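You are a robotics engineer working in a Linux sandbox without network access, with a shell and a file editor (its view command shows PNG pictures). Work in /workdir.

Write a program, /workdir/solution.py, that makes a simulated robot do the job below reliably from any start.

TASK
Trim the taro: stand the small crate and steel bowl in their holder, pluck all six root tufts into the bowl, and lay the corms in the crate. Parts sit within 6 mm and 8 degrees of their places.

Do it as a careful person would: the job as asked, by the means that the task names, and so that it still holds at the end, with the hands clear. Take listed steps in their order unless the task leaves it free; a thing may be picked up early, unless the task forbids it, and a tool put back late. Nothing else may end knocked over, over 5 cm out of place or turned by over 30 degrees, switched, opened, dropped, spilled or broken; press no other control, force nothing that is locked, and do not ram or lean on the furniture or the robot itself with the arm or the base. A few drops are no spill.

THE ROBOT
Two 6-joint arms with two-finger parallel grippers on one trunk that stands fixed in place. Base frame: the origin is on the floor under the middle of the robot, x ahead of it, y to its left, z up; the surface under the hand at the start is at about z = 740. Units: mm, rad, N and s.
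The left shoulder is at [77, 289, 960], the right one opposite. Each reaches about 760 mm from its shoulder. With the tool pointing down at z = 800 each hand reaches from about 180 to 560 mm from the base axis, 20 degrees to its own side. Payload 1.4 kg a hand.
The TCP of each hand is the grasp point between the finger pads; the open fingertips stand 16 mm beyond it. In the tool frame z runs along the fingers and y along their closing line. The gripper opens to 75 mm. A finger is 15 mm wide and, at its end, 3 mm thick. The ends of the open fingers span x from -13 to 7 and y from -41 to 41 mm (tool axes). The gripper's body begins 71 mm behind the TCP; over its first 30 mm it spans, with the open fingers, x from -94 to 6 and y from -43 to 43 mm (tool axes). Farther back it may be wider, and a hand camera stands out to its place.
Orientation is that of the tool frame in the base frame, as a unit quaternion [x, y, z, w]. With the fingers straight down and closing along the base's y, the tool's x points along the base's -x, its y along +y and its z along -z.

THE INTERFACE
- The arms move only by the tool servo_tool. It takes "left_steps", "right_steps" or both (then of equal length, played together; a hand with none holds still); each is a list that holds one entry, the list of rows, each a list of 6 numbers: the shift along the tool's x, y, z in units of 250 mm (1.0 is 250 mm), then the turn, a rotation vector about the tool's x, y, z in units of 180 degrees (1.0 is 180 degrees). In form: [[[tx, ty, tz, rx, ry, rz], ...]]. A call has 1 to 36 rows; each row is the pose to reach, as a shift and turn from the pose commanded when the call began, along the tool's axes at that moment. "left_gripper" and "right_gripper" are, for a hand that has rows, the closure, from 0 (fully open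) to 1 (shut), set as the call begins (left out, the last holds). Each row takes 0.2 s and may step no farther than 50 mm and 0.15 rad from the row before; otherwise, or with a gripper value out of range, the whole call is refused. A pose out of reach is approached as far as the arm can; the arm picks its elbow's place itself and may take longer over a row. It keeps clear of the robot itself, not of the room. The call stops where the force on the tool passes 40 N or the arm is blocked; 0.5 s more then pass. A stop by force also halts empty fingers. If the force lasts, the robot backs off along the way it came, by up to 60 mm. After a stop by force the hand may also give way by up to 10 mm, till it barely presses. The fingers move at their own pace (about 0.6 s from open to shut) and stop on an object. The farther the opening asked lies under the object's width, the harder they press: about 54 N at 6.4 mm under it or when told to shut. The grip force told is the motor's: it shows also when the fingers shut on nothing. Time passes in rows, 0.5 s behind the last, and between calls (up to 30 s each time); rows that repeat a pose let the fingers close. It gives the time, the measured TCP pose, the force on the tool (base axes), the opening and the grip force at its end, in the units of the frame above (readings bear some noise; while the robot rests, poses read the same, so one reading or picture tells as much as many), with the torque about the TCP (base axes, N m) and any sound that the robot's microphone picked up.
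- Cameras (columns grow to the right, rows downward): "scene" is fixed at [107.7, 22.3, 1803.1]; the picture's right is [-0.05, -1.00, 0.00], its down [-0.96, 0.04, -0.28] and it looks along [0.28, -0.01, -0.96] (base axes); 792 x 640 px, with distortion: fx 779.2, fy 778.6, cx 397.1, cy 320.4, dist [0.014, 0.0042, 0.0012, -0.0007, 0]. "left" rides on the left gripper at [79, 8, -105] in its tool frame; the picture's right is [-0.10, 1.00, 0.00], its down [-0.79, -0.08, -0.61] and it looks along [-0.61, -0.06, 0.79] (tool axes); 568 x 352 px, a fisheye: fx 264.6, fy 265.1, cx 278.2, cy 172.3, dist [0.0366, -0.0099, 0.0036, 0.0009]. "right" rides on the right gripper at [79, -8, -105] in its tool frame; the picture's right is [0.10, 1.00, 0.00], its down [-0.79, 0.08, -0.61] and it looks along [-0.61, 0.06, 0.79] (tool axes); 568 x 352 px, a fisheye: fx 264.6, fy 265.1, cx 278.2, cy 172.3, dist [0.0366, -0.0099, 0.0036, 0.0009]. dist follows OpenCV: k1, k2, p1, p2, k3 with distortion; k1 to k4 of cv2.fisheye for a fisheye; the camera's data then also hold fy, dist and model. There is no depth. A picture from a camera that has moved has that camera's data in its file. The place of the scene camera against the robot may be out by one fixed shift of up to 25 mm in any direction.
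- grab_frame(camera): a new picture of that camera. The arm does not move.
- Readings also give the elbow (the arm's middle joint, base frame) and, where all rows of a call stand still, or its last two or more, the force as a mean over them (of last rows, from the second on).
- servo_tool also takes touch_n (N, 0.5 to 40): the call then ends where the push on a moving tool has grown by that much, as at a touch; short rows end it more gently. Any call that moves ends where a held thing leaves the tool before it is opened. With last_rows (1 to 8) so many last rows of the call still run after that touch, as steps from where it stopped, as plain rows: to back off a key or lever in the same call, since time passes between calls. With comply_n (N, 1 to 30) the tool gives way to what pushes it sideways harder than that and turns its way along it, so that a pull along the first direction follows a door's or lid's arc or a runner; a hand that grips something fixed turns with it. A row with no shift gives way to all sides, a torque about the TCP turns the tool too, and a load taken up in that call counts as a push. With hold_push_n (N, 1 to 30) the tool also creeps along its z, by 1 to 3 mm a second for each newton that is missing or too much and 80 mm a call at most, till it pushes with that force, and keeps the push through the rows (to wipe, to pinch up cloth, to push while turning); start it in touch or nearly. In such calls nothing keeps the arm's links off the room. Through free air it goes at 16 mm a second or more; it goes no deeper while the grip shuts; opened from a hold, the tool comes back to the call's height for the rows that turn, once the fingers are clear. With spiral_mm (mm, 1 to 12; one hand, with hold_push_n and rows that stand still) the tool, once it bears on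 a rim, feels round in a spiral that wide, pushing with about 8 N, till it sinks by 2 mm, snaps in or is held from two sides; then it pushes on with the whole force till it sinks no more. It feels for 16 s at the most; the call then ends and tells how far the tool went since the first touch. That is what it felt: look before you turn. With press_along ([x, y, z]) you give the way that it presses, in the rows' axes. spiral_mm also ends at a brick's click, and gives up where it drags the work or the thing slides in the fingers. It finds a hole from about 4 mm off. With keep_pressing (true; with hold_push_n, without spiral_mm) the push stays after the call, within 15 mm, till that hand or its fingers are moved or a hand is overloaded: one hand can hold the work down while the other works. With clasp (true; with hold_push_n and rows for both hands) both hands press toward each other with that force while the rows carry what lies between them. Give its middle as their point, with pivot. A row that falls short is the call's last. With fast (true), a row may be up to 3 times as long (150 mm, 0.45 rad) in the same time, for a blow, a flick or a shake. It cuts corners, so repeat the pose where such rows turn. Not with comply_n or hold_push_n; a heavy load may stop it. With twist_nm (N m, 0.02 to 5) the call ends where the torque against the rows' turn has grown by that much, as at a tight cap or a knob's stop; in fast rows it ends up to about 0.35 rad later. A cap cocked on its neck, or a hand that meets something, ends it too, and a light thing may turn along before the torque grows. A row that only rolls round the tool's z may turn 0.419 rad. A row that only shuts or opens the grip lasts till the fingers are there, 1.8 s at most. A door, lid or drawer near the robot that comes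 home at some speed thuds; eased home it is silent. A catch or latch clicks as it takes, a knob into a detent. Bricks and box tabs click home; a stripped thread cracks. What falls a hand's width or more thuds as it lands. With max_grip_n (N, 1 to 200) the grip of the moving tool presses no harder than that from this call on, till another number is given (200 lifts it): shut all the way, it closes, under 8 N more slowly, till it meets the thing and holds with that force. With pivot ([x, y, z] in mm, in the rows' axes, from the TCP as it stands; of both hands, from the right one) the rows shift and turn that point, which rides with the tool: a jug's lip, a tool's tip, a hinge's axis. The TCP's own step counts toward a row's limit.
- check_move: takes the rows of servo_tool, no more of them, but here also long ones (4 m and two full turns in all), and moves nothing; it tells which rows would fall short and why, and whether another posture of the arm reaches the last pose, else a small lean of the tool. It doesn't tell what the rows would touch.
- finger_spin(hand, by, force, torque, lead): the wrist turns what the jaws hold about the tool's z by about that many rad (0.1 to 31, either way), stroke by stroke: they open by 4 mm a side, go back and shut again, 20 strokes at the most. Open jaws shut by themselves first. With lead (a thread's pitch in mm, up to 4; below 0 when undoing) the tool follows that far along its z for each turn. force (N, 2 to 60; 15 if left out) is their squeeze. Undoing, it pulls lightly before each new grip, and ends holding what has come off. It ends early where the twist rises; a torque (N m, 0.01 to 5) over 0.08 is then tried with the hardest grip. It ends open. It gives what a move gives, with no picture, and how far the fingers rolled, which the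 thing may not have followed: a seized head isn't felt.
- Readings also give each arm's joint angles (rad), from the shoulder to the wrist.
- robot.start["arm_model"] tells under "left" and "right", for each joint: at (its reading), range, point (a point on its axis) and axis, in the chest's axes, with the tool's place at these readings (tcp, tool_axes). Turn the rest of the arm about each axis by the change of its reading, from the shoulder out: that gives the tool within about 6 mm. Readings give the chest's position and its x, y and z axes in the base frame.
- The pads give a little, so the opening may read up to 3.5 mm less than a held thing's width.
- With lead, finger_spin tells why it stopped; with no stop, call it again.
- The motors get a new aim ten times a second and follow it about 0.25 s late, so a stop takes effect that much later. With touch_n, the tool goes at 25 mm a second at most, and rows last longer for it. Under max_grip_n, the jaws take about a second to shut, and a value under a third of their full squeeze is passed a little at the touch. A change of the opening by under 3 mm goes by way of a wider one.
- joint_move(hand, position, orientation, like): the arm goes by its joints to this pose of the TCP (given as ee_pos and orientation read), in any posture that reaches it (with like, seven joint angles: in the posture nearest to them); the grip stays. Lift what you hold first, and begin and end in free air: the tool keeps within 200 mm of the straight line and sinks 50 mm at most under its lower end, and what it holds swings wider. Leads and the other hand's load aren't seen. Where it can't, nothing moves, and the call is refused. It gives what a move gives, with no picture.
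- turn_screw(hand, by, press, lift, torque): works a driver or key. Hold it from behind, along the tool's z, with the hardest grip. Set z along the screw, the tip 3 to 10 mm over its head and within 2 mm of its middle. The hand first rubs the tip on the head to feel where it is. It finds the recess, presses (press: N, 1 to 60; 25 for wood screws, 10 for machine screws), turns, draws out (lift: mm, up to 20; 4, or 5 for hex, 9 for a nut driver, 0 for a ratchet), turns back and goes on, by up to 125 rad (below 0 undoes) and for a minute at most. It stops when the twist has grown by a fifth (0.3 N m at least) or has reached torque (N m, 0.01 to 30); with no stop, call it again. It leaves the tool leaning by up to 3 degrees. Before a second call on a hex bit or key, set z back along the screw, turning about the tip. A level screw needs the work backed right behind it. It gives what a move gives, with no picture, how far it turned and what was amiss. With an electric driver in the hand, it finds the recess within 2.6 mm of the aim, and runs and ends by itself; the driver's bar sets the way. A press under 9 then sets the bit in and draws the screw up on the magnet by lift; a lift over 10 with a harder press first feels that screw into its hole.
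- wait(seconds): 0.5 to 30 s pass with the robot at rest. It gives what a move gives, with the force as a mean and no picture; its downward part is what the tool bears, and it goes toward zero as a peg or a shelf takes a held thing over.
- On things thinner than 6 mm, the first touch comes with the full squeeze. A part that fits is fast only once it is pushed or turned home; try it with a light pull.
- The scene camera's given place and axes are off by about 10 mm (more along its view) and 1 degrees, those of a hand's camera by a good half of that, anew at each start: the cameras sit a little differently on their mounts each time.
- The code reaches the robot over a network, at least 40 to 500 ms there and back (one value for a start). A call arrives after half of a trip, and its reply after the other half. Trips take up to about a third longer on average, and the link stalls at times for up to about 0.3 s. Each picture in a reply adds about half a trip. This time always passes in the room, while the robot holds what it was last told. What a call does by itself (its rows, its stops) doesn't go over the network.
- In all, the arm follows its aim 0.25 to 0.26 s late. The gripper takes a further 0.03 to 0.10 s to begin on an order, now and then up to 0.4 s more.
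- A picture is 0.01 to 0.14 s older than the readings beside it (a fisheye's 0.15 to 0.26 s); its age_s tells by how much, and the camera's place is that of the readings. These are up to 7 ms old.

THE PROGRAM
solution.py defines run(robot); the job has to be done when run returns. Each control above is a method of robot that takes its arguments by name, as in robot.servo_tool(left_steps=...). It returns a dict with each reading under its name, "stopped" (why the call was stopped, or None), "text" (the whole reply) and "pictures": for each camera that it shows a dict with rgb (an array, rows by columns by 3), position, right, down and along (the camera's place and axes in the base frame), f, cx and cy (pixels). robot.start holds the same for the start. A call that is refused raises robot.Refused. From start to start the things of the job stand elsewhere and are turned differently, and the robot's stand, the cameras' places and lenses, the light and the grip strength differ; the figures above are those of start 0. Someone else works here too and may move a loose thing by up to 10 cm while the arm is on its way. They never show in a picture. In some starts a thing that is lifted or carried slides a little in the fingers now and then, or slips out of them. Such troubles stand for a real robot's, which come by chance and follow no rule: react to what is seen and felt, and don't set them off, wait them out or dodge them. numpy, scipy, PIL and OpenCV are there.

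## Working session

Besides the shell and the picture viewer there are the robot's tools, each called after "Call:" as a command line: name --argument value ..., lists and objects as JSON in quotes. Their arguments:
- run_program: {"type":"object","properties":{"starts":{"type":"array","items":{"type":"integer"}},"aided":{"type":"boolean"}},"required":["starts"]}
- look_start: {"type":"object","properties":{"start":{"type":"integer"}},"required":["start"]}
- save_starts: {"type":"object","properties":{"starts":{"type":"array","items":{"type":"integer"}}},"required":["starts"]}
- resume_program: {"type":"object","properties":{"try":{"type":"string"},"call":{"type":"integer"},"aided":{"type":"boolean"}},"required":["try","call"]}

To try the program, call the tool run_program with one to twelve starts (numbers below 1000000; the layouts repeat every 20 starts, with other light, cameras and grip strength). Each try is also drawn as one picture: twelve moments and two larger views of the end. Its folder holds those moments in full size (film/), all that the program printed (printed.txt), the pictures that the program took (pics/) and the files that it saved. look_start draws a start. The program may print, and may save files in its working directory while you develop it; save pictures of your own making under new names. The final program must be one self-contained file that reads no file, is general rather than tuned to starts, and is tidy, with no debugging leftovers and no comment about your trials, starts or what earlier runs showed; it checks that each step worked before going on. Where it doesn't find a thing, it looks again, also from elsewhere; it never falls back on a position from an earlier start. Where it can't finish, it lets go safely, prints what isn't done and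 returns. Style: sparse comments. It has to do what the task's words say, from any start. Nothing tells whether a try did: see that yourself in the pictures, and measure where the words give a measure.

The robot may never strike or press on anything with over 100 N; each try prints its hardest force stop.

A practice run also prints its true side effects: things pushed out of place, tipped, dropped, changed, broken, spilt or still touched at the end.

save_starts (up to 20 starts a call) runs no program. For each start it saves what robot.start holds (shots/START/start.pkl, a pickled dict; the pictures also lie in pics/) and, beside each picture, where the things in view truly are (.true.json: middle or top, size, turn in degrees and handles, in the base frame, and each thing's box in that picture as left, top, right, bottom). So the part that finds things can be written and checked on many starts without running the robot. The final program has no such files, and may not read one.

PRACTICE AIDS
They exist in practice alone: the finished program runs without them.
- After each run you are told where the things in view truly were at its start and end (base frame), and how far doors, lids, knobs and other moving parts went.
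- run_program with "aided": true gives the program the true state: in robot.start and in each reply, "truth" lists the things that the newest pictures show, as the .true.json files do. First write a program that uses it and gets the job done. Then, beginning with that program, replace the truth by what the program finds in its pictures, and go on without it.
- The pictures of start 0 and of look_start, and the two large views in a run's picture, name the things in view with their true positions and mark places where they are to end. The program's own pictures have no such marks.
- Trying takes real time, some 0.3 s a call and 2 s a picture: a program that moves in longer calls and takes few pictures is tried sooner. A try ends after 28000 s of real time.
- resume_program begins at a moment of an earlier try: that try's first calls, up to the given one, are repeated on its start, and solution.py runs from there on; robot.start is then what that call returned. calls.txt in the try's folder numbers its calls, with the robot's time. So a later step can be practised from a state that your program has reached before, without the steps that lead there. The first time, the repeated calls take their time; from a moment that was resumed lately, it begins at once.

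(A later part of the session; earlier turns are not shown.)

View /workdir/tmp/m0.png

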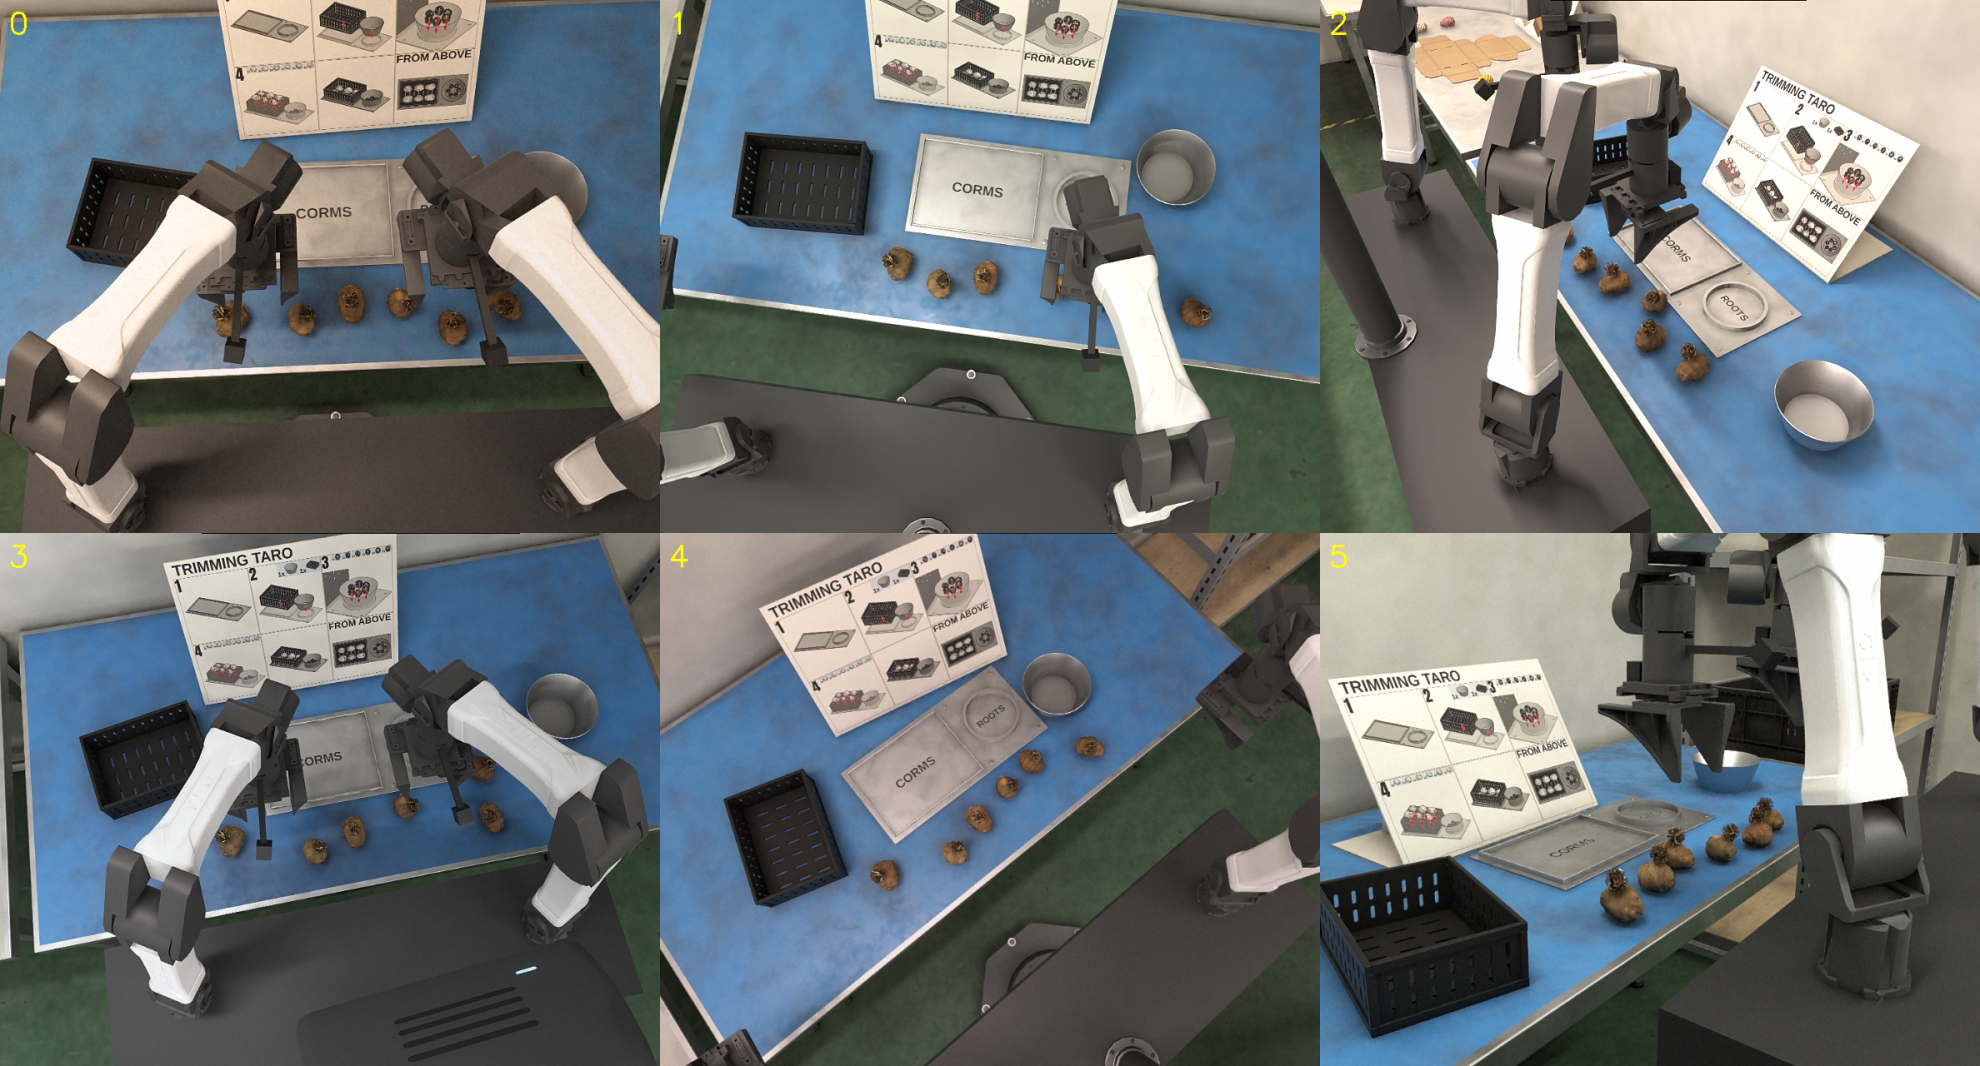

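View /workdir/tmp/m6.png

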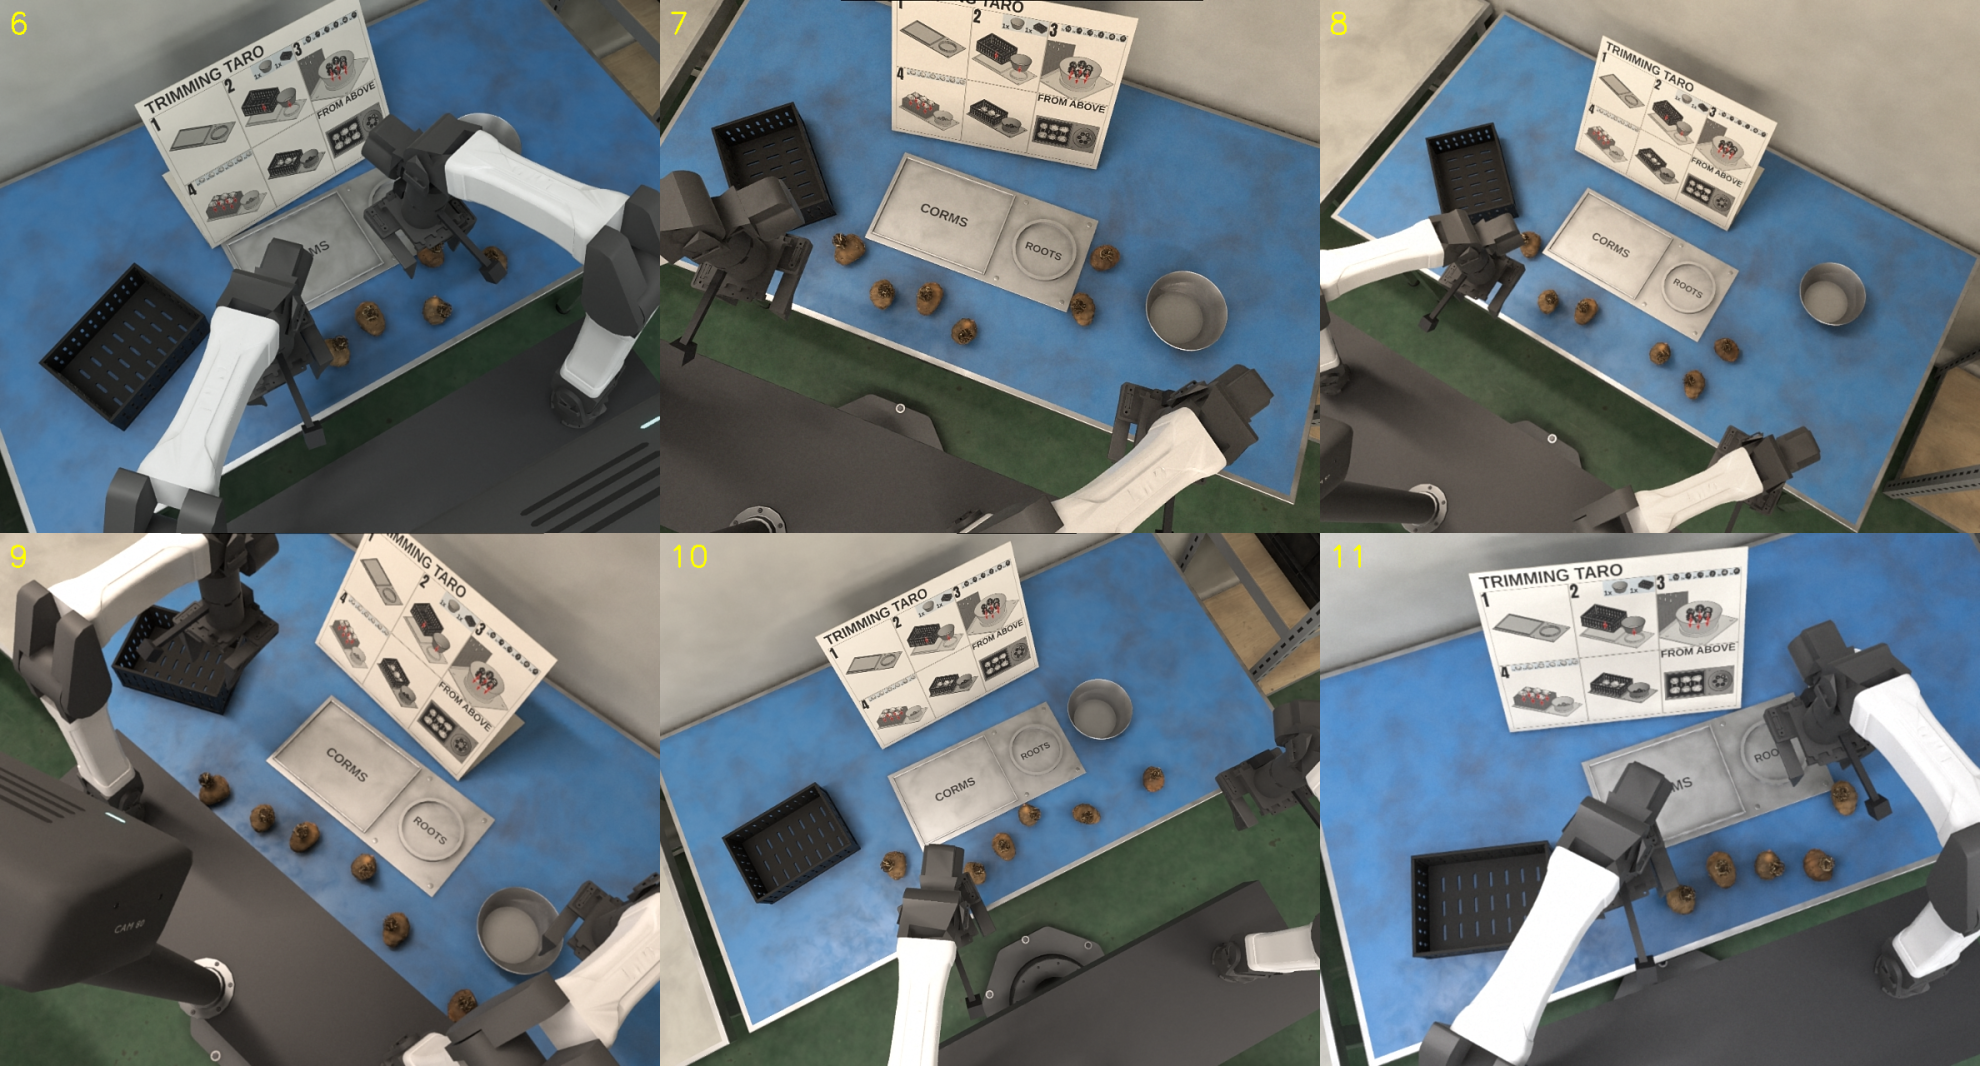

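View /workdir/tmp/m12.png

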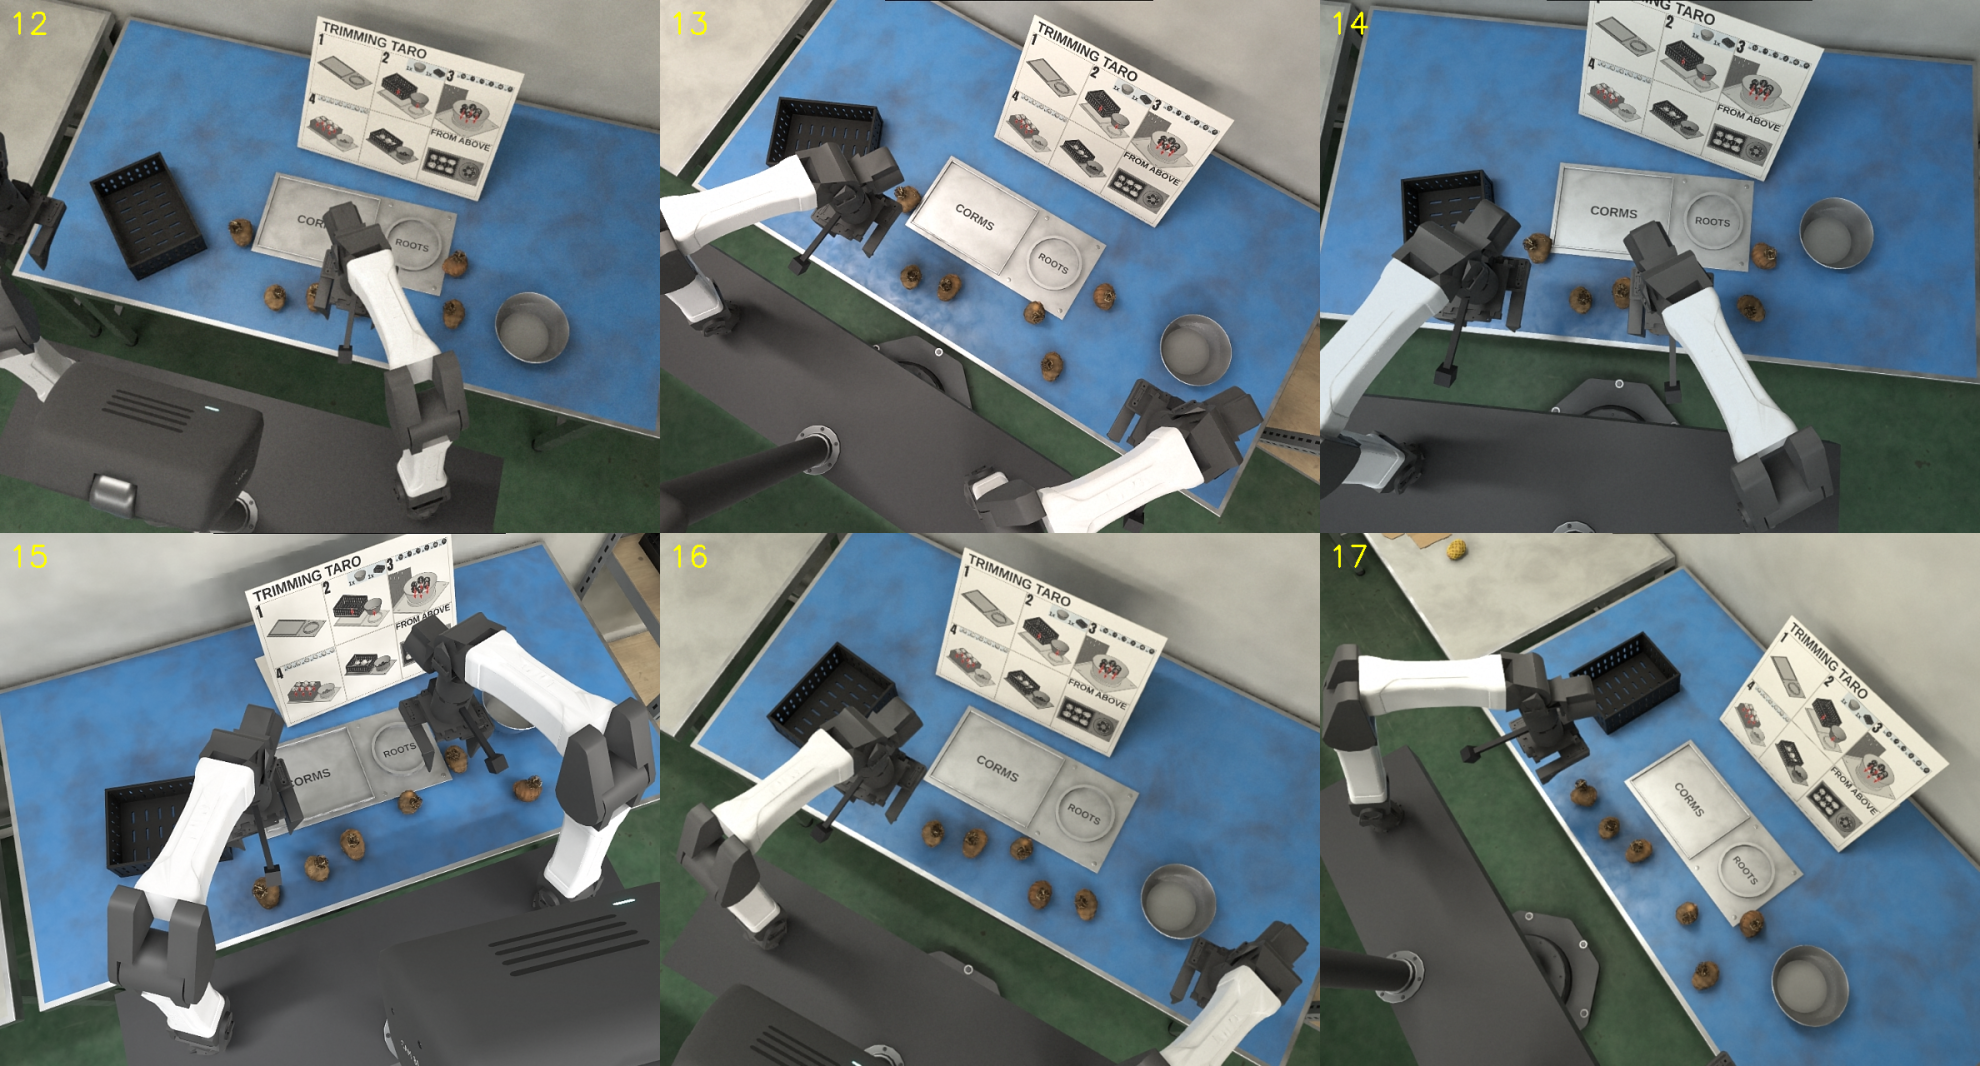

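```bash
cd /workdir; python3 -c "
import cv2,pickle,numpy as np
def g(s,c='scene'): return pickle.load(open(f'shots/{s}/start.pkl','rb'))['pictures'][c]['rgb'][:,:,::-1]
a=cv2.resize(g(11)[10:250,170:530],None,fx=3,fy=3,interpolation=cv2.INTER_CUBIC)
b=cv2.resize(g(5)[150:470,0:600],None,fx=1.8,fy=1.8,interpolation=cv2.INTER_CUBIC)
cv2.imwrite('tmp/a.png',np.vstack([a,b]))
"
```

```text
(no output)
```

View /workdir/tmp/a.png

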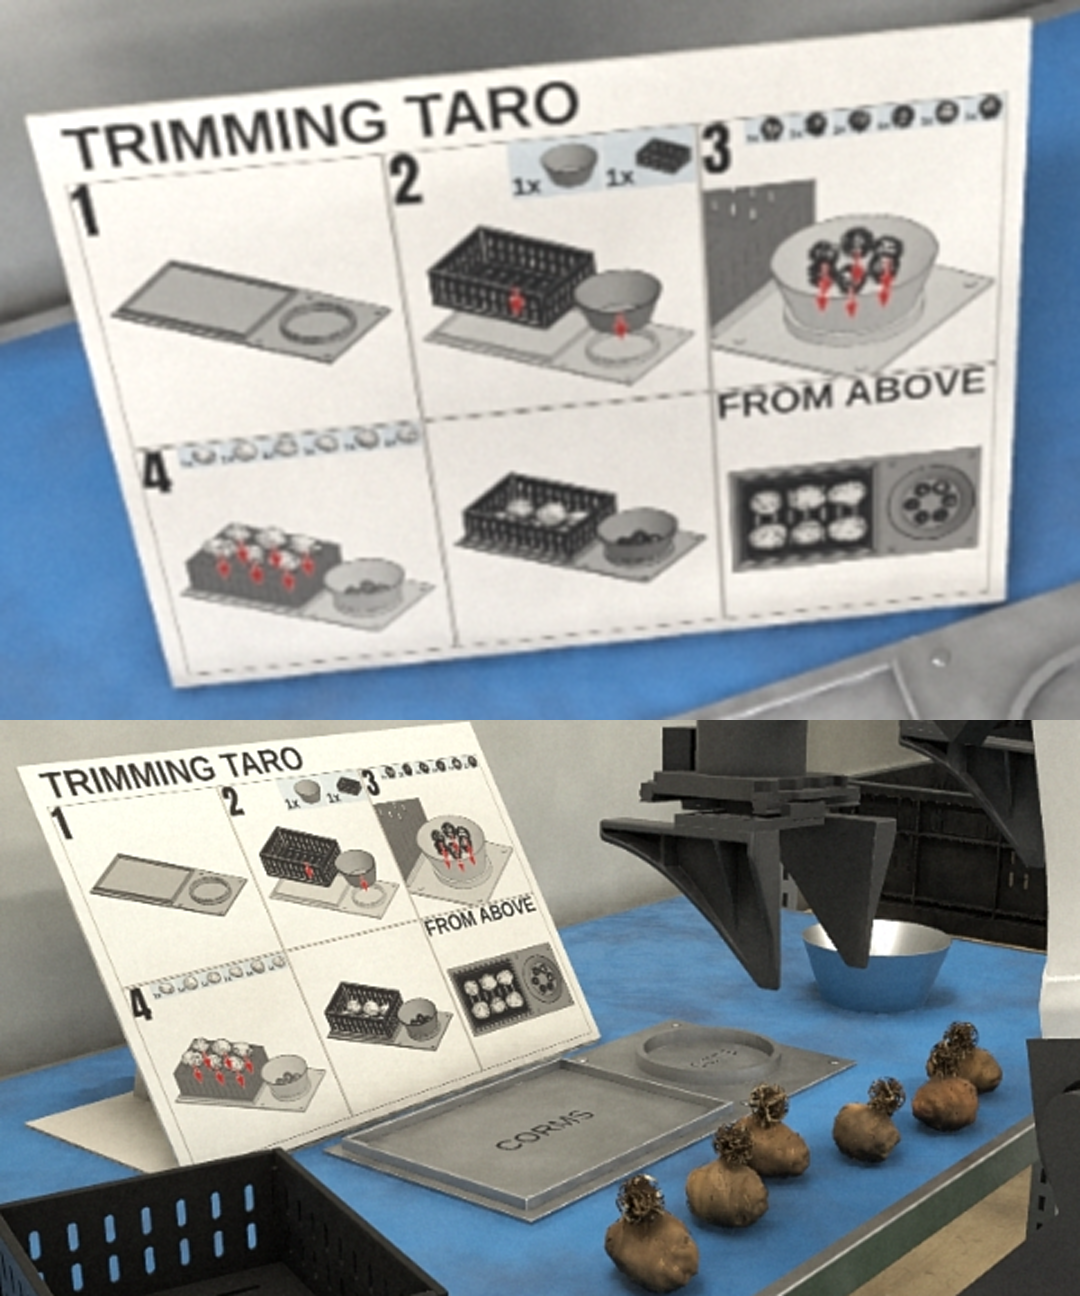

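```bash
cd /workdir; cat > tmp/kin0.py <<'E'
import pickle, numpy as np
from scipy.spatial.transform import Rotation as Ro
np.set_printoptions(precision=3,suppress=True,linewidth=200)
for s in [0,1,4,9]:
    d=pickle.load(open(f'shots/{s}/start.pkl','rb'))
    for h in ['left','right']:
        m=d['arm_model'][h]
        P=np.array(m['point']);A=np.array(m['axis']);q=np.array(m['at'])
        T=np.eye(4);T[:3,:3]=np.array(m['tool_axes']).T;T[:3,3]=m['tcp']
        q0=np.array([0,0,0,np.pi/2,0,np.pi/2,0])
        G=np.eye(4);out=[]
        for i in range(7):
            out.append((G[:3,:3]@P[i]+G[:3,3],G[:3,:3]@A[i]))
            if i==2: continue
            R=Ro.from_rotvec(A[i]/np.linalg.norm(A[i])*(q0[i]-q[i])).as_matrix()
            E=np.eye(4);E[:3,:3]=R;E[:3,3]=P[i]-R@P[i]
            G=G@E
        print(s,h,[ (o[0].round(1).tolist(),o[1].round(2).tolist()) for o in out] if s==0 else '')
        print((G@T)[:3].ravel())
    for c in ['left','right']:
        p=d['pictures'][c]; R=Ro.from_quat(d[c+'_orientation']).as_matrix()
        print('  cam',c,R.T@(p['position']-d[c+'_ee_pos']),R.T@p['right'],R.T@p['along'],p['f'],p['cx'],p['cy'],p['dist'],p['rgb'].shape)
E
python3 tmp/kin0.py
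```

```text
0 left [([60.0, 300.0, -40.9], [0.0, 0.0, -1.0]), ([80.0, 300.0, -0.0], [-0.0, 1.0, 0.0]), ([80.0, 300.0, -0.0], [0.0, 0.0, 0.0]), ([79.9, 300.0, 264.0], [-0.0, 1.0, -0.0]), ([325.0, 300.0, 324.0], [-0.0, 1.0, -0.0]), ([399.1, 300.0, 363.5], [-0.0, -0.0, 1.0]), ([434.3, 300.0, 324.0], [-1.0, -0.0, 0.0])]
[  0.     -0.      1.    565.279   0.      1.      0.    300.064  -1.     -0.     -0.    280.048]
0 right [([60.0, -300.0, -40.9], [0.0, 0.0, 1.0]), ([80.0, -300.0, 0.0], [0.0, 1.0, 0.0]), ([80.0, -300.0, 0.0], [0.0, 0.0, 0.0]), ([80.0, -300.0, 263.9], [0.0, 1.0, -0.0]), ([325.0, -299.9, 324.0], [0.0, 1.0, -0.0]), ([399.0, -300.0, 363.6], [-0.0, 0.0, -1.0]), ([434.3, -300.1, 324.0], [1.0, -0.0, -0.0])]
[  -0.       0.       1.     565.346   -0.       1.      -0.    -300.104   -1.      -0.      -0.     279.969]
  cam left [  80.247    8.766 -105.356] [-0.097  0.995 -0.   ] [-0.608 -0.059  0.792] 264.6 278.2 172.3 [ 0.037 -0.01   0.004  0.001] (352, 568, 3)
  cam right [  79.558   -7.496 -104.589] [0.095 0.995 0.001] [-0.609  0.057  0.791] 264.6 278.2 172.3 [ 0.037 -0.01   0.004  0.001] (352, 568, 3)
1 left 
[  0.      0.      1.    565.202  -0.      1.     -0.    300.008  -1.     -0.      0.    279.993]
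1 right 
[  -0.       0.       1.     565.326   -0.       1.      -0.    -300.044   -1.      -0.      -0.     279.917]
  cam left [  79.066    9.171 -105.415] [-0.098  0.995 -0.002] [-0.608 -0.058  0.792] 264.6 278.2 172.3 [ 0.037 -0.01   0.004  0.001] (352, 568, 3)
  cam right [  79.282   -7.456 -104.598] [ 0.097  0.995 -0.001] [-0.608  0.06   0.792] 264.6 278.2 172.3 [ 0.037 -0.01   0.004  0.001] (352, 568, 3)
4 left 
[  0.      0.      1.    565.283   0.      1.     -0.    299.989  -1.      0.     -0.    280.046]
4 right 
[   0.       0.       1.     565.277   -0.       1.      -0.    -299.992   -1.      -0.       0.     280.025]
  cam left [  77.971    7.97  -105.727] [-0.099  0.995 -0.001] [-0.609 -0.06   0.791] 264.6 278.2 172.3 [ 0.037 -0.01   0.004  0.001] (352, 568, 3)
  cam right [  78.982   -7.665 -104.872] [ 0.098  0.995 -0.001] [-0.608  0.061  0.791] 264.6 278.2 172.3 [ 0.037 -0.01   0.004  0.001] (352, 568, 3)
9 left 
[ -0.     -0.      1.    565.225   0.      1.      0.    300.01   -1.      0.     -0.    279.902]
9 right 
[   0.       0.       1.     565.359   -0.       1.      -0.    -300.055   -1.      -0.       0.     280.057]
  cam left [  78.244    7.455 -105.487] [-0.098  0.995  0.001] [-0.609 -0.06   0.791] 264.6 278.2 172.3 [ 0.037 -0.01   0.004  0.001] (352, 568, 3)
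  cam right [  79.024   -7.365 -104.648] [0.097 0.995 0.001] [-0.608  0.059  0.792] 264.6 278.2 172.3 [ 0.037 -0.01   0.004  0.001] (352, 568, 3)
```

```bash
cd /workdir; mkdir -p src; cat > src/kin.py <<'E'
import numpy as np
import cv2
from scipy.spatial.transform import Rotation as Ro

SIDE = {"left": 1.0, "right": -1.0}
Q_LO = np.array([-2.583, -1.536, 0.035, -1.536, 0.035, -2.059])
Q_HI = np.array([3.019, 2.059, 3.054, 1.536, 3.107, 2.059])
UPPER, FORE, FORE_BEND = 264.0, np.hypot(245.0, 60.0), np.arctan2(60.0, 245.0)
CHEST_Z = 960.0
DOWN = np.diag([-1.0, 1.0, -1.0])


def unit(v):
    v = np.asarray(v, float)
    return v / np.linalg.norm(v, axis=-1, keepdims=True)


def rot(v):
    return cv2.Rodrigues(np.asarray(v, float))[0]


def rotvec(R):
    return Ro.from_matrix(R).as_rotvec()


def rx(a):
    return rot([a, 0, 0])


def ry(a):
    return rot([0, a, 0])


def rz(a):
    return rot([0, 0, a])


def pose(p, R=None):
    T = np.eye(4)
    T[:3, 3] = p
    if R is not None:
        T[:3, :3] = R
    return T


def inv(T):
    return pose(-T[:3, :3].T @ T[:3, 3], T[:3, :3].T)


def apply(T, P):
    return np.asarray(P, float) @ T[:3, :3].T + T[:3, 3]


def chain(hand, q):
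    """Frames of the six links and of the tool."""
    s = SIDE[hand]
    A = pose([60, 300 * s, CHEST_Z], rz(-s * q[0]))
    B = A @ pose([20, 0, 0], ry(q[1]))
    C = B @ pose([0, 0, UPPER], ry(q[2] - np.pi / 2))
    D = C @ pose([245, 0, 60], ry(q[3]))
    E = D @ pose([74, 0, 0], rz(s * (q[4] - np.pi / 2)))
    F = E @ pose([0, 0, 0], rx(-s * q[5]))
    return A, B, C, D, E, F, F @ pose([166.3, 0, -44], ry(np.pi / 2))


def fk(hand, q):
    return chain(hand, q)[-1]


def ik(hand, T):
    """Joint angles and the margin (rad) to the nearest limit; below zero when out of reach."""
    s = SIDE[hand]
    R = T[:3, :3]
    W = T[:3, 3] + R @ [-44, 0, -166.3] - [60, 300 * s, CHEST_Z]
    az = np.arctan2(W[1], W[0])
    c, n = np.cos(az), np.sin(az)
    A = np.array([[c, n, 0], [-n, c, 0], [0, 0, 1]]) @ R
    z = A[:, 2]
    yaw = np.arcsin(np.clip(z[1], -1, 1))
    pitch = np.arctan2(-z[2], z[0])
    up = np.array([np.sin(pitch), 0, np.cos(pitch)])
    roll = np.arctan2(up @ A[:, 1], -up @ A[:, 0])
    r = np.hypot(W[0], W[1]) - 20 - 74 * np.cos(pitch)
    h = W[2] + 74 * np.sin(pitch)
    d = np.hypot(r, h)
    k = (d * d - UPPER ** 2 - FORE ** 2) / (2 * UPPER * FORE)
    bend = np.arccos(np.clip(k, -1, 1))
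    q1 = np.arctan2(r, h) - np.arctan2(FORE * np.sin(bend), UPPER + FORE * np.cos(bend))
    q2 = bend + FORE_BEND
    q = np.array([-s * az, q1, q2, pitch - q1 - q2 + np.pi / 2, np.pi / 2 + s * yaw, -s * roll])
    stretch = (UPPER + FORE - d) / 100
    return q, min((q - Q_LO).min(), (Q_HI - q).min(), stretch)
E
cat > tmp/t.py <<'E'
import pickle,sys
sys.path.insert(0,'src')
from kin import *
np.set_printoptions(precision=3,suppress=True,linewidth=200)
for s in [0,1,4,9]:
    d=pickle.load(open(f'shots/{s}/start.pkl','rb'))
    for h in ['left','right']:
        q=np.delete(d[h+'_joint angles'],2)
        T=pose(d[h+'_ee_pos'],Ro.from_quat(d[h+'_orientation']).as_matrix())
        F=fk(h,q)
        print(s,h,F[:3,3]-T[:3,3],rotvec(F[:3,:3]@T[:3,:3].T),ik(h,T)[0]-q,ik(h,T)[1],T[:3,3])
rng=np.random.default_rng(0)
for h in SIDE:
  for i in range(4):
    q=np.array([0.3,0.4,1.5,0.5,1.57,0])+rng.normal(0,.4,6)
    print(ik(h,fk(h,q))[0]-q)
for z in [760,800,850,900,950,1000,1050]:
    out=[]
    for t in [0,15,30,45,60,75]:
        ok=[r for r in range(50,800,5) if ik('left',pose([60+r,300,z],ry(-np.radians(t))@DOWN))[1]>0.05]
        out.append((min(ok),max(ok)) if ok else None)
    print(z,out)
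E
python3 tmp/t.py
```

```text
0 left [-0.077  0.328 -0.686] [0.002 0.002 0.001] [ 0.    -0.001 -0.001  0.    -0.001 -0.   ] 0.2598701267781889 [314.3 109.5 959.1]
0 right [-0.051 -0.003 -0.076] [-0.001 -0.001  0.   ] [-0.001  0.001 -0.001  0.001 -0.001 -0.001] 0.07223814630388037 [ 298.9 -146.3 1012.4]
1 left [0.088 0.121 0.234] [ 0.003 -0.001  0.   ] [-0.001  0.002 -0.001  0.001 -0.002 -0.001] 0.2205050055895026 [268.5 452.4 980.3]
1 right [ 0.162  0.441 -0.205] [0.001 0.001 0.   ] [-0.001 -0.002  0.001 -0.     0.001 -0.001] 0.2571925852363446 [ 352.  -177.7  958.6]
4 left [-0.328 -0.323 -0.173] [-0.001  0.002 -0.001] [-0.001 -0.    -0.001 -0.001 -0.     0.   ] 0.14397705338613198 [279.2 438.1 999.2]
4 right [-0.178  0.246  0.069] [0.001 0.001 0.002] [-0.001  0.    -0.    -0.001 -0.     0.001] 0.12516201528057658 [ 241.5 -482.1 1004.6]
9 left [-0.102 -0.197  0.095] [-0.001 -0.001 -0.   ] [ 0.     0.001 -0.001  0.     0.001  0.   ] 0.13579981991381396 [ 312.8  312.3 1002.3]
9 right [-0.277  0.19   0.083] [-0.002  0.001  0.001] [-0.002  0.001 -0.001 -0.    -0.002 -0.001] 0.30248934636055713 [ 306.3 -383.4  955.9]
[-0.  0.  0. -0.  0. -0.]
[-0.  0. -0.  0. -0. -0.]
[ 0.  0. -0.  0.  0.  0.]
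[-0.  0. -0.  0.  0. -0.]
[-0. -0.  0. -0.  0. -0.]
[-0. -0. -0.  0.  0.  0.]
[-0. -0.  0.  0.  0.  0.]
[ 0. -0.  0. -0.  0.  0.]
760 [(65, 485), (130, 545), (195, 610), (260, 670), (325, 715), (470, 740)]
800 [(50, 480), (95, 540), (170, 605), (250, 665), (305, 715), (435, 745)]
850 [(50, 470), (50, 530), (75, 595), (195, 660), (295, 715), (355, 750)]
900 [(50, 445), (50, 515), (50, 580), (120, 650), (185, 705), (330, 750)]
950 [(50, 405), (50, 490), (50, 560), (90, 630), (165, 695), (265, 740)]
1000 [(120, 330), (80, 460), (60, 535), (90, 605), (125, 675), (200, 730)]
1050 [None, (145, 395), (90, 500), (90, 575), (125, 650), (165, 710)]
```

```bash
cd /workdir; cat > src/exp_common.py <<'E'
import pickle, time
np.set_printoptions(precision=2,suppress=True,linewidth=200)
class Rig:
    def __init__(s,robot):
        s.r=robot; s.last=robot.start; s.log=[]
        s.cmd={h:s.meas(h) for h in SIDE}
    def meas(s,h):
        return pose(s.last[h+'_ee_pos'],Ro.from_quat(s.last[h+'_orientation']).as_matrix())
    def rec(s,tag,rep):
        s.log.append((tag,{h:s.cmd[h].copy() for h in SIDE},dict(rep)))
    def move(s,goals,grip=None,step=30,turn=0.12,hold=1,tag='',**kw):
        n=1
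        for h,G in goals.items():
            D=inv(s.cmd[h])@G
            n=max(n,int(np.ceil(np.linalg.norm(D[:3,3])/step)),int(np.ceil(np.linalg.norm(rotvec(D[:3,:3]))/turn)))
        a={}
        for h,G in goals.items():
            D=inv(s.cmd[h])@G
            v=np.r_[D[:3,3]/250,rotvec(D[:3,:3])/np.pi]
            a[h+'_steps']=[[(v*min(1,(i+1)/n)).tolist() for i in range(n+hold)]]
            if grip and h in grip: a[h+'_gripper']=grip[h]
        t=time.time()
        rep=s.r.servo_tool(**a,**kw); s.last=rep
        for h,G in goals.items():
            s.cmd[h]=G.copy()
            M=s.meas(h)
            print(tag,h,'t',rep['time'],'err',M[:3,3]-G[:3,3],np.degrees(rotvec(M[:3,:3]@G[:3,:3].T)),'F',rep[h+'_ft_force'],'gap',rep[h+'_finger_gap'],rep[h+'_finger_force'],rep['stopped'],list(rep['pictures']),round(time.time()-t,1))
            if rep['stopped']: s.cmd[h]=M
        s.rec('move '+tag,rep)
        return rep
    def look(s,c,tag=''):
        t=time.time()
        rep=s.r.grab_frame(camera=c)
        s.rec('look '+c+' '+tag,rep)
        return rep
    def save(s):
        pickle.dump(s.log,open('log.pkl','wb'))
def aim(h,p,tilt=0,yaw=None,roll=0,side=0):
    az=np.arctan2(p[1]-300*SIDE[h],p[0]-60) if yaw is None else np.radians(yaw)
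    return pose(p,rz(az)@ry(-np.radians(tilt))@DOWN@rx(np.radians(side))@rz(np.radians(roll)))
E
cat > src/exp1.py <<'E'
def run(robot):
    g=Rig(robot); g.rec('start',robot.start)
    try:
        park={h:aim(h,[250,480*SIDE[h],980]) for h in SIDE}
        rep=g.move(park)
        print(rep.keys()); print(rep['text'])
        t=time.time(); rep=g.look('scene'); print(time.time()-t,rep.keys()); print(rep['text'])
        for h in SIDE:
            y0=0 if h=='left' else -150
            for p,tilt,yaw,roll in [([330,y0+100,960],0,0,0),([330,y0,900],0,0,0),([380,y0+50*SIDE[h],880],0,None,0),([420,y0+50*SIDE[h],880],20,None,0),([440,y0+30*SIDE[h],960],20,None,0),([420,y0+50*SIDE[h],880],20,None,-60*SIDE[h]),([420,y0+50*SIDE[h],880],20,None,45*SIDE[h]),([480,y0+30*SIDE[h],860],35,None,0),([330,y0+100,960],0,0,0)]:
                G=aim(h,p,tilt,yaw,roll)
                print(ik(h,G))
                g.move({h:G}); g.look(h)
            g.move({h:park[h]})
    finally:
        g.save()
E
cat src/kin.py src/exp_common.py src/exp1.py > solution.py
```

```text
(no output)
```

Call:
run_program --starts '[1]' --aided true

```text
start 1: the program ran to its end; ended at 65 s after 40 calls; force stops 0; side effects: none; picture: runs/003_start1/film.png
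truly, at the start (base frame, mm): small crate middle [526.0, 324.0, 777.0], turned 93.0 degrees; steel bowl middle [644.0, -346.0, 771.0], turned -33.0 degrees; taro corm middle [404.0, 132.0, 761.0], turned -3.0 degrees; root tuft middle [403.0, 143.0, 796.0], turned -3.0 degrees; taro corm middle [377.0, 54.0, 760.0], turned 15.0 degrees; root tuft middle [379.0, 43.0, 791.0], turned 15.0 degrees; taro corm middle [400.0, -28.0, 759.0], turned 2.0 degrees; root tuft middle [399.0, -27.0, 793.0], turned 2.0 degrees; taro corm middle [403.0, -161.0, 758.0], turned -61.0 degrees; root tuft middle [389.0, -161.0, 786.0], turned -61.0 degrees; taro corm middle [388.0, -414.0, 760.0], turned 40.0 degrees; root tuft middle [388.0, -420.0, 794.0], turned 40.0 degrees; taro corm middle [431.0, -320.0, 759.0], turned -3.0 degrees; root tuft middle [432.0, -306.0, 789.0], turned -3.0 degrees
truly, at the end (base frame, mm): small crate middle [526.0, 324.0, 777.0], turned 93.0 degrees; steel bowl middle [644.0, -346.0, 771.0], turned -33.0 degrees; taro corm middle [404.0, 132.0, 761.0], turned -3.0 degrees; root tuft middle [403.0, 143.0, 796.0], turned -3.0 degrees; taro corm middle [377.0, 54.0, 760.0], turned 15.0 degrees; root tuft middle [379.0, 43.0, 791.0], turned 15.0 degrees; taro corm middle [400.0, -28.0, 759.0], turned 2.0 degrees; root tuft middle [399.0, -27.0, 793.0], turned 2.0 degrees; taro corm middle [403.0, -161.0, 758.0], turned -61.0 degrees; root tuft middle [389.0, -161.0, 786.0], turned -61.0 degrees; taro corm middle [388.0, -414.0, 760.0], turned 40.0 degrees; root tuft middle [388.0, -420.0, 794.0], turned 40.0 degrees; taro corm middle [431.0, -320.0, 759.0], turned -3.0 degrees; root tuft middle [432.0, -306.0, 789.0], turned -3.0 degrees
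7, 1.67, 0.65, 1.54, 0.96]), np.float64(0.8830786430722013))
 left t 19.5 err [-0.8 -1.4 -4.6] [ 0.75  0.43 -0.33] F [2.7, -1.1, 0.0] gap 75.0 0.0 None [] 2.1
(array([ 0.68,  0.5 ,  1.62,  0.68,  1.6 , -0.71]), np.float64(0.8577472306390977))
 left t 24.1 err [-0.7  1.3 -5.1] [0.12 0.79 0.74] F [4.5, -2.8, 0.1] gap 75.0 0.0 None [] 3.7
(array([0.57, 0.58, 1.63, 0.32, 1.57, 0.  ]), np.float64(1.1947986901981558))
 left t 27.1 err [-0.1 -2.8  7.4] [-0.24 -0.7  -0.8 ] F [0.3, 0.4, 2.0] gap 75.0 0.0 None [] 1.5
(array([0.57, 0.39, 1.44, 1.31, 1.57, 0.57]), np.float64(0.22121863661778018))
 left t 30.0 err [-1.2  0.2 -8.9] [ 0.69  0.57 -0.46] F [-0.7, 0.4, -1.2] gap 75.0 0.1 None [] 2.0
 left t 34.0 err [ 0.2 -1.2 -0.2] [ 0.15 -0.06 -0.02] F [-2.1, -2.7, -1.5] gap 75.0 0.0 None [] 2.6
(array([0.67, 0.51, 1.26, 1.37, 1.57, 0.67]), np.float64(0.1651262289889328))
 right t 38.0 err [-0.1 -1.2  0.6] [ 0.34 -0.11 -0.11] F [-3.6, -2.9, -1.8] gap 75.0 0.0 None [] 3.3
(array([0.45, 0.33, 1.76, 1.05, 1.57, 0.45]), np.float64(0.48439387466540795))
 right t 40.3 err [-1.9  3.9 -1.9] [-0.34  0.92 -0.34] F [2.9, 0.6, 0.5] gap 75.0 0.0 None [] 1.2
(array([ 0.3 ,  0.47,  1.65,  1.03,  1.57, -0.  ]), np.float64(0.5095949358192227))
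 right t 42.3 err [-6.1  2.1  1.3] [-0.03  0.23 -0.11] F [-3.5, -0.8, -0.5] gap 75.0 0.0 None [] 1.1
(array([0.27, 0.3 , 1.88, 0.61, 1.57, 0.  ]), np.float64(0.9254305916339975))
 right t 44.3 err [-0.7  2.5 -1. ] [-0.2   0.8   0.21] F [2.8, 1.9, 0.1] gap 75.0 0.0 None [] 1.3
(array([0.31, 0.33, 1.52, 0.95, 1.57, 0.  ]), np.float64(0.5896896450383493))
 right t 46.4 err [ 1.  -2.4  0. ] [-0.04 -0.28 -0.48] F [-3.7, -2.2, -2.5] gap 75.0 0.1 None [] 1.3
(array([0.16, 0.24, 1.99, 0.56, 1.53, 0.94]), np.float64(0.9718870545555984))
 right t 49.8 err [-1.5  0.8 -3.4] [-0.53  0.82  0.46] F [3.7, 1.6, 0.3] gap 75.0 0.1 None [] 2.5
(array([ 0.36,  0.27,  1.94,  0.58,  1.6 , -0.7 ]), np.float64(0.9527103152739366))
 right t 54.5 err [-0.5 -0.7 -2.9] [ 0.03  0.79 -0.33] F [3.7, 1.1, 0.4] gap 75.0 0.0 None [] 3.1
(array([0.28, 0.37, 1.96, 0.21, 1.57, 0.  ]), np.float64(1.0985122663463631))
 right t 57.3 err [-1.2  3.5  5.3] [ 0.14 -0.06  0.86] F [2.2, 0.1, 1.1] gap 75.0 0.0 None [] 1.6
(array([0.67, 0.51, 1.26, 1.37, 1.57, 0.67]), np.float64(0.1651262289889328))
 right t 60.3 err [ 0.5 -4.7  1. ] [-0.11 -0.69  0.  ] F [-3.6, -3.2, -1.1] gap 75.0 0.0 None [] 1.8
 right t 64.8 err [-0.3  0.7  1.1] [-0.3  -0.13  0.02] F [-2.3, 3.2, -1.1] gap 75.0 0.1 None [] 3.4
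```

```bash
cd /workdir; ls runs/003_start1 runs/003_start1/pics | head -30; head -c 3500 runs/003_start1/printed.txt; head -5 runs/003_start1/calls.txt | cut -c1-300
```

```text
runs/003_start1:
calls.txt
film
film.png
log.pkl
pics
printed.txt
solution.py

runs/003_start1/pics:
000_left.json
000_left.png
000_right.json
000_right.png
000_scene.json
000_scene.png
002_scene.json
002_scene.png
004_left.json
004_left.png
007_left.json
007_left.png
009_left.json
009_left.png
011_left.json
011_left.png
014_left.json
014_left.png
016_left.json
016_left.png
 left t 3.1 err [-1.6 -1.3 -1.1] [ 0.13  0.3  -0.53] F [-0.1, -1.5, -0.5] gap 75.0 0.1 None [] 2.1
 right t 3.1 err [-0.1  2.2  1.1] [-0.19 -0.17  0.02] F [-1.5, 2.3, -1.9] gap 75.0 0.1 None [] 2.1
dict_keys(['stopped', 'text', 'time', 'left_ee_pos', 'left_orientation', 'left_ft_force', 'left_torque', 'left_finger_gap', 'left_finger_force', 'left_joint angles', 'left_elbow', 'right_ee_pos', 'right_orientation', 'right_ft_force', 'right_torque', 'right_finger_gap', 'right_finger_force', 'right_joint angles', 'right_elbow', "left joints allow a turn about the tool's z of", "right joints allow a turn about the tool's z of", 'chest position', 'chest axes', 'truth', 'pictures'])
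time: 3.1
left_ee_pos: [248.4, 478.7, 978.9]
left_orientation: [-0.366, 0.931, 0.002, -0.002]
left_ft_force: [-0.1, -1.5, -0.5]
left_torque: [-0.01, 0.01, -0.06]
left_finger_gap: 75.0
left_finger_force: 0.1
left_joint angles: [-0.754, 0.122, 0.0, 1.7, 1.321, 1.576, -0.005]
left_elbow: [98.1, 335.8, 1222.1]
right_ee_pos: [249.9, -477.8, 981.1]
right_orientation: [0.37, 0.929, -0.001, 0.002]
right_ft_force: [-1.5, 2.3, -1.9]
right_torque: [0.0, -0.01, -0.05]
right_finger_gap: 75.0
right_finger_force: 0.1
right_joint angles: [-0.754, 0.115, 0.0, 1.696, 1.323, 1.571, 0.005]
right_elbow: [97.0, -335.0, 1222.1]
left joints allow a turn about the tool's z of: [2.094, -2.094]
right joints allow a turn about the tool's z of: [2.094, -2.094]
chest position: [-0.2, 0.1, 959.8]
chest axes: [[1.0, 0.0, 0.0], [0.0, 1.0, 0.0], [0.0, 0.0, 1.0]]
1.9617104530334473 dict_keys(['stopped', 'text', 'taken', 'truth', 'pictures'])
taken
(array([0.57, 0.39, 1.44, 1.31, 1.57, 0.57]), np.float64(0.22121863661778018))
 left t 7.2 err [-0.4  0.3  1.7] [ 0.    0.   -0.11] F [-1.2, 0.7, -0.8] gap 75.0 0.0 None [] 2.5
(array([0.76, 0.67, 1.25, 1.22, 1.57, 0.76]), np.float64(0.31257807311079944))
 left t 9.4 err [-1.7  6.6  1.9] [ 0.11  0.23 -0.23] F [-3.8, 3.8, -0.7] gap 75.0 0.1 None [] 1.5
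(array([0.66, 0.75, 1.19, 1.2 , 1.57, 0.  ]), np.float64(0.3359209768073008))
 left t 12.1 err [-2.3 -0.2  1.2] [0.04 0.11 0.19] F [-6.8, 4.5, -0.8] gap 75.0 0.1 None [] 1.9
(array([ 0.61,  0.53,  1.54,  0.71,  1.57, -0.  ]), np.float64(0.8213299711537977))
 left t 14.2 err [-1.1 -2.4 -2.8] [0.26 0.5  0.06] F [3.8, -3.3, 0.2] gap 75.0 0.1 None [] 1.3
(array([ 0.62,  0.63,  1.08,  1.09,  1.57, -0.  ]), np.float64(0.44762339364309073))
 left t 16.2 err [-1.   1.7 -0.2] [-0.33 -0.06  0.25] F [-5.3, 3.2, -2.6] gap 75.0 0.1 None [] 1.7
(array([0.51, 0.47, 1.67, 0.65, 1.54, 0.96]), np.float64(0.8830786430722013))
 left t 19.5 err [-0.8 -1.4 -4.6] [ 0.75  0.43 -0.33] F [2.7, -1.1, 0.0] gap 75.0 0.0 None [] 2.1
(array([ 0.68,  0.5 ,  1.62,  0.68,  1.6 , -0.71]), np.float64(0.8577472306390977))
 left t 24.1 err [-0.7  1.3 -5.1] [0.12 0.79 0.74] F [4.5, -2.8, 0.1] gap 75.0 0.0 None [] 3.7
(array([0.57, 0.58, 1.63, 0.32, 1.57, 0.  ]), np.float64(1.1947986901981558))
 left t 27.1 err [-0.1 -2.8  7.4] [-0.24 -0.7  -0.8 ] F [0.3, 0.4, 2.0] gap 75.0 0.0 None [] 1.5
(array([0.57, 0.39, 1.44, 1.31, 1.57, 0.57]), np.float64(0.22121863661778018))
 left t 30.0 err [-1.2  0.2 -8.9] [ 0.69  0.57 -0.46] F [-0.7, 0.4, -1.2] gap 75.0 0.1 None [] 2.0
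 left t 34.0 err [ 0.2 -1.2 -0.2] [ 0.15 -0.06 -0.02] F [-2.1, -2.7, -1.5] gap 75.0 0.0 None [] 2.6
(array([0.67, 0.51, 1.26, 1.37, 1.57, 0.67]), np.float64(0.1651262289889328))
 right t 38.0 err [-0.1 -1.2  0.6] [ 0.34 -0.11 -0.11] F [-3.6, -2.9, -1.8] gap 75.0 0.0 None [] 3.3
(array([0.451 3.1 s servo_tool
2 3.4 s grab_frame
3 7.2 s servo_tool
4 7.5 s grab_frame
5 9.4 s servo_tool
```

```bash
cd /workdir; cat > tmp/grid.py <<'E'
import sys,cv2,numpy as np
def grid(files,cols,scale,out='tmp/a.png'):
    ims=[]
    for f in files:
        im=cv2.imread(f) if isinstance(f,str) else f
        if ims and im.shape[:2]!=sh:
            k=min(sh[0]/im.shape[0],sh[1]/im.shape[1]); im=cv2.resize(im,None,fx=k,fy=k,interpolation=cv2.INTER_AREA)
            z=np.zeros(sh+(3,),np.uint8); z[:im.shape[0],:im.shape[1]]=im[:sh[0],:sh[1]]; im=z
        sh=im.shape[:2]
        im=cv2.resize(im,None,fx=scale,fy=scale,interpolation=cv2.INTER_AREA if scale<1 else cv2.INTER_CUBIC)
        if isinstance(f,str): cv2.putText(im,f.split('/')[-1][:-4],(4,14),0,0.5,(0,255,255),1)
        ims.append(im)
    while len(ims)%cols: ims.append(np.zeros_like(ims[0]))
    cv2.imwrite(out,np.vstack([np.hstack(ims[i:i+cols]) for i in range(0,len(ims),cols)]))
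if __name__=='__main__': grid(sys.argv[3:],int(sys.argv[1]),float(sys.argv[2]))
E
P=runs/003_start1/pics; ls $P/*.png | tr '\n' ' '; python3 tmp/grid.py 3 1 $P/00[479]_left.png $P/011_left.png $P/016_left.png $P/02[1-3]_left.png $(ls $P/*right.png | sed -n '3p;5p;9p') | head -3
```

```text
runs/003_start1/pics/000_left.png runs/003_start1/pics/000_right.png runs/003_start1/pics/000_scene.png runs/003_start1/pics/002_scene.png runs/003_start1/pics/004_left.png runs/003_start1/pics/007_left.png runs/003_start1/pics/009_left.png runs/003_start1/pics/011_left.png runs/003_start1/pics/014_left.png runs/003_start1/pics/016_left.png runs/003_start1/pics/019_left.png runs/003_start1/pics/022_left.png runs/003_start1/pics/024_left.png runs/003_start1/pics/028_right.png runs/003_start1/pics/031_right.png runs/003_start1/pics/033_right.png runs/003_start1/pics/035_right.png runs/003_start1/pics/038_right.png runs/003_start1/pics/040_right.png runs/003_start1/pics/043_right.png runs/003_start1/pics/045_right.png runs/003_start1/pics/048_right.png 
```

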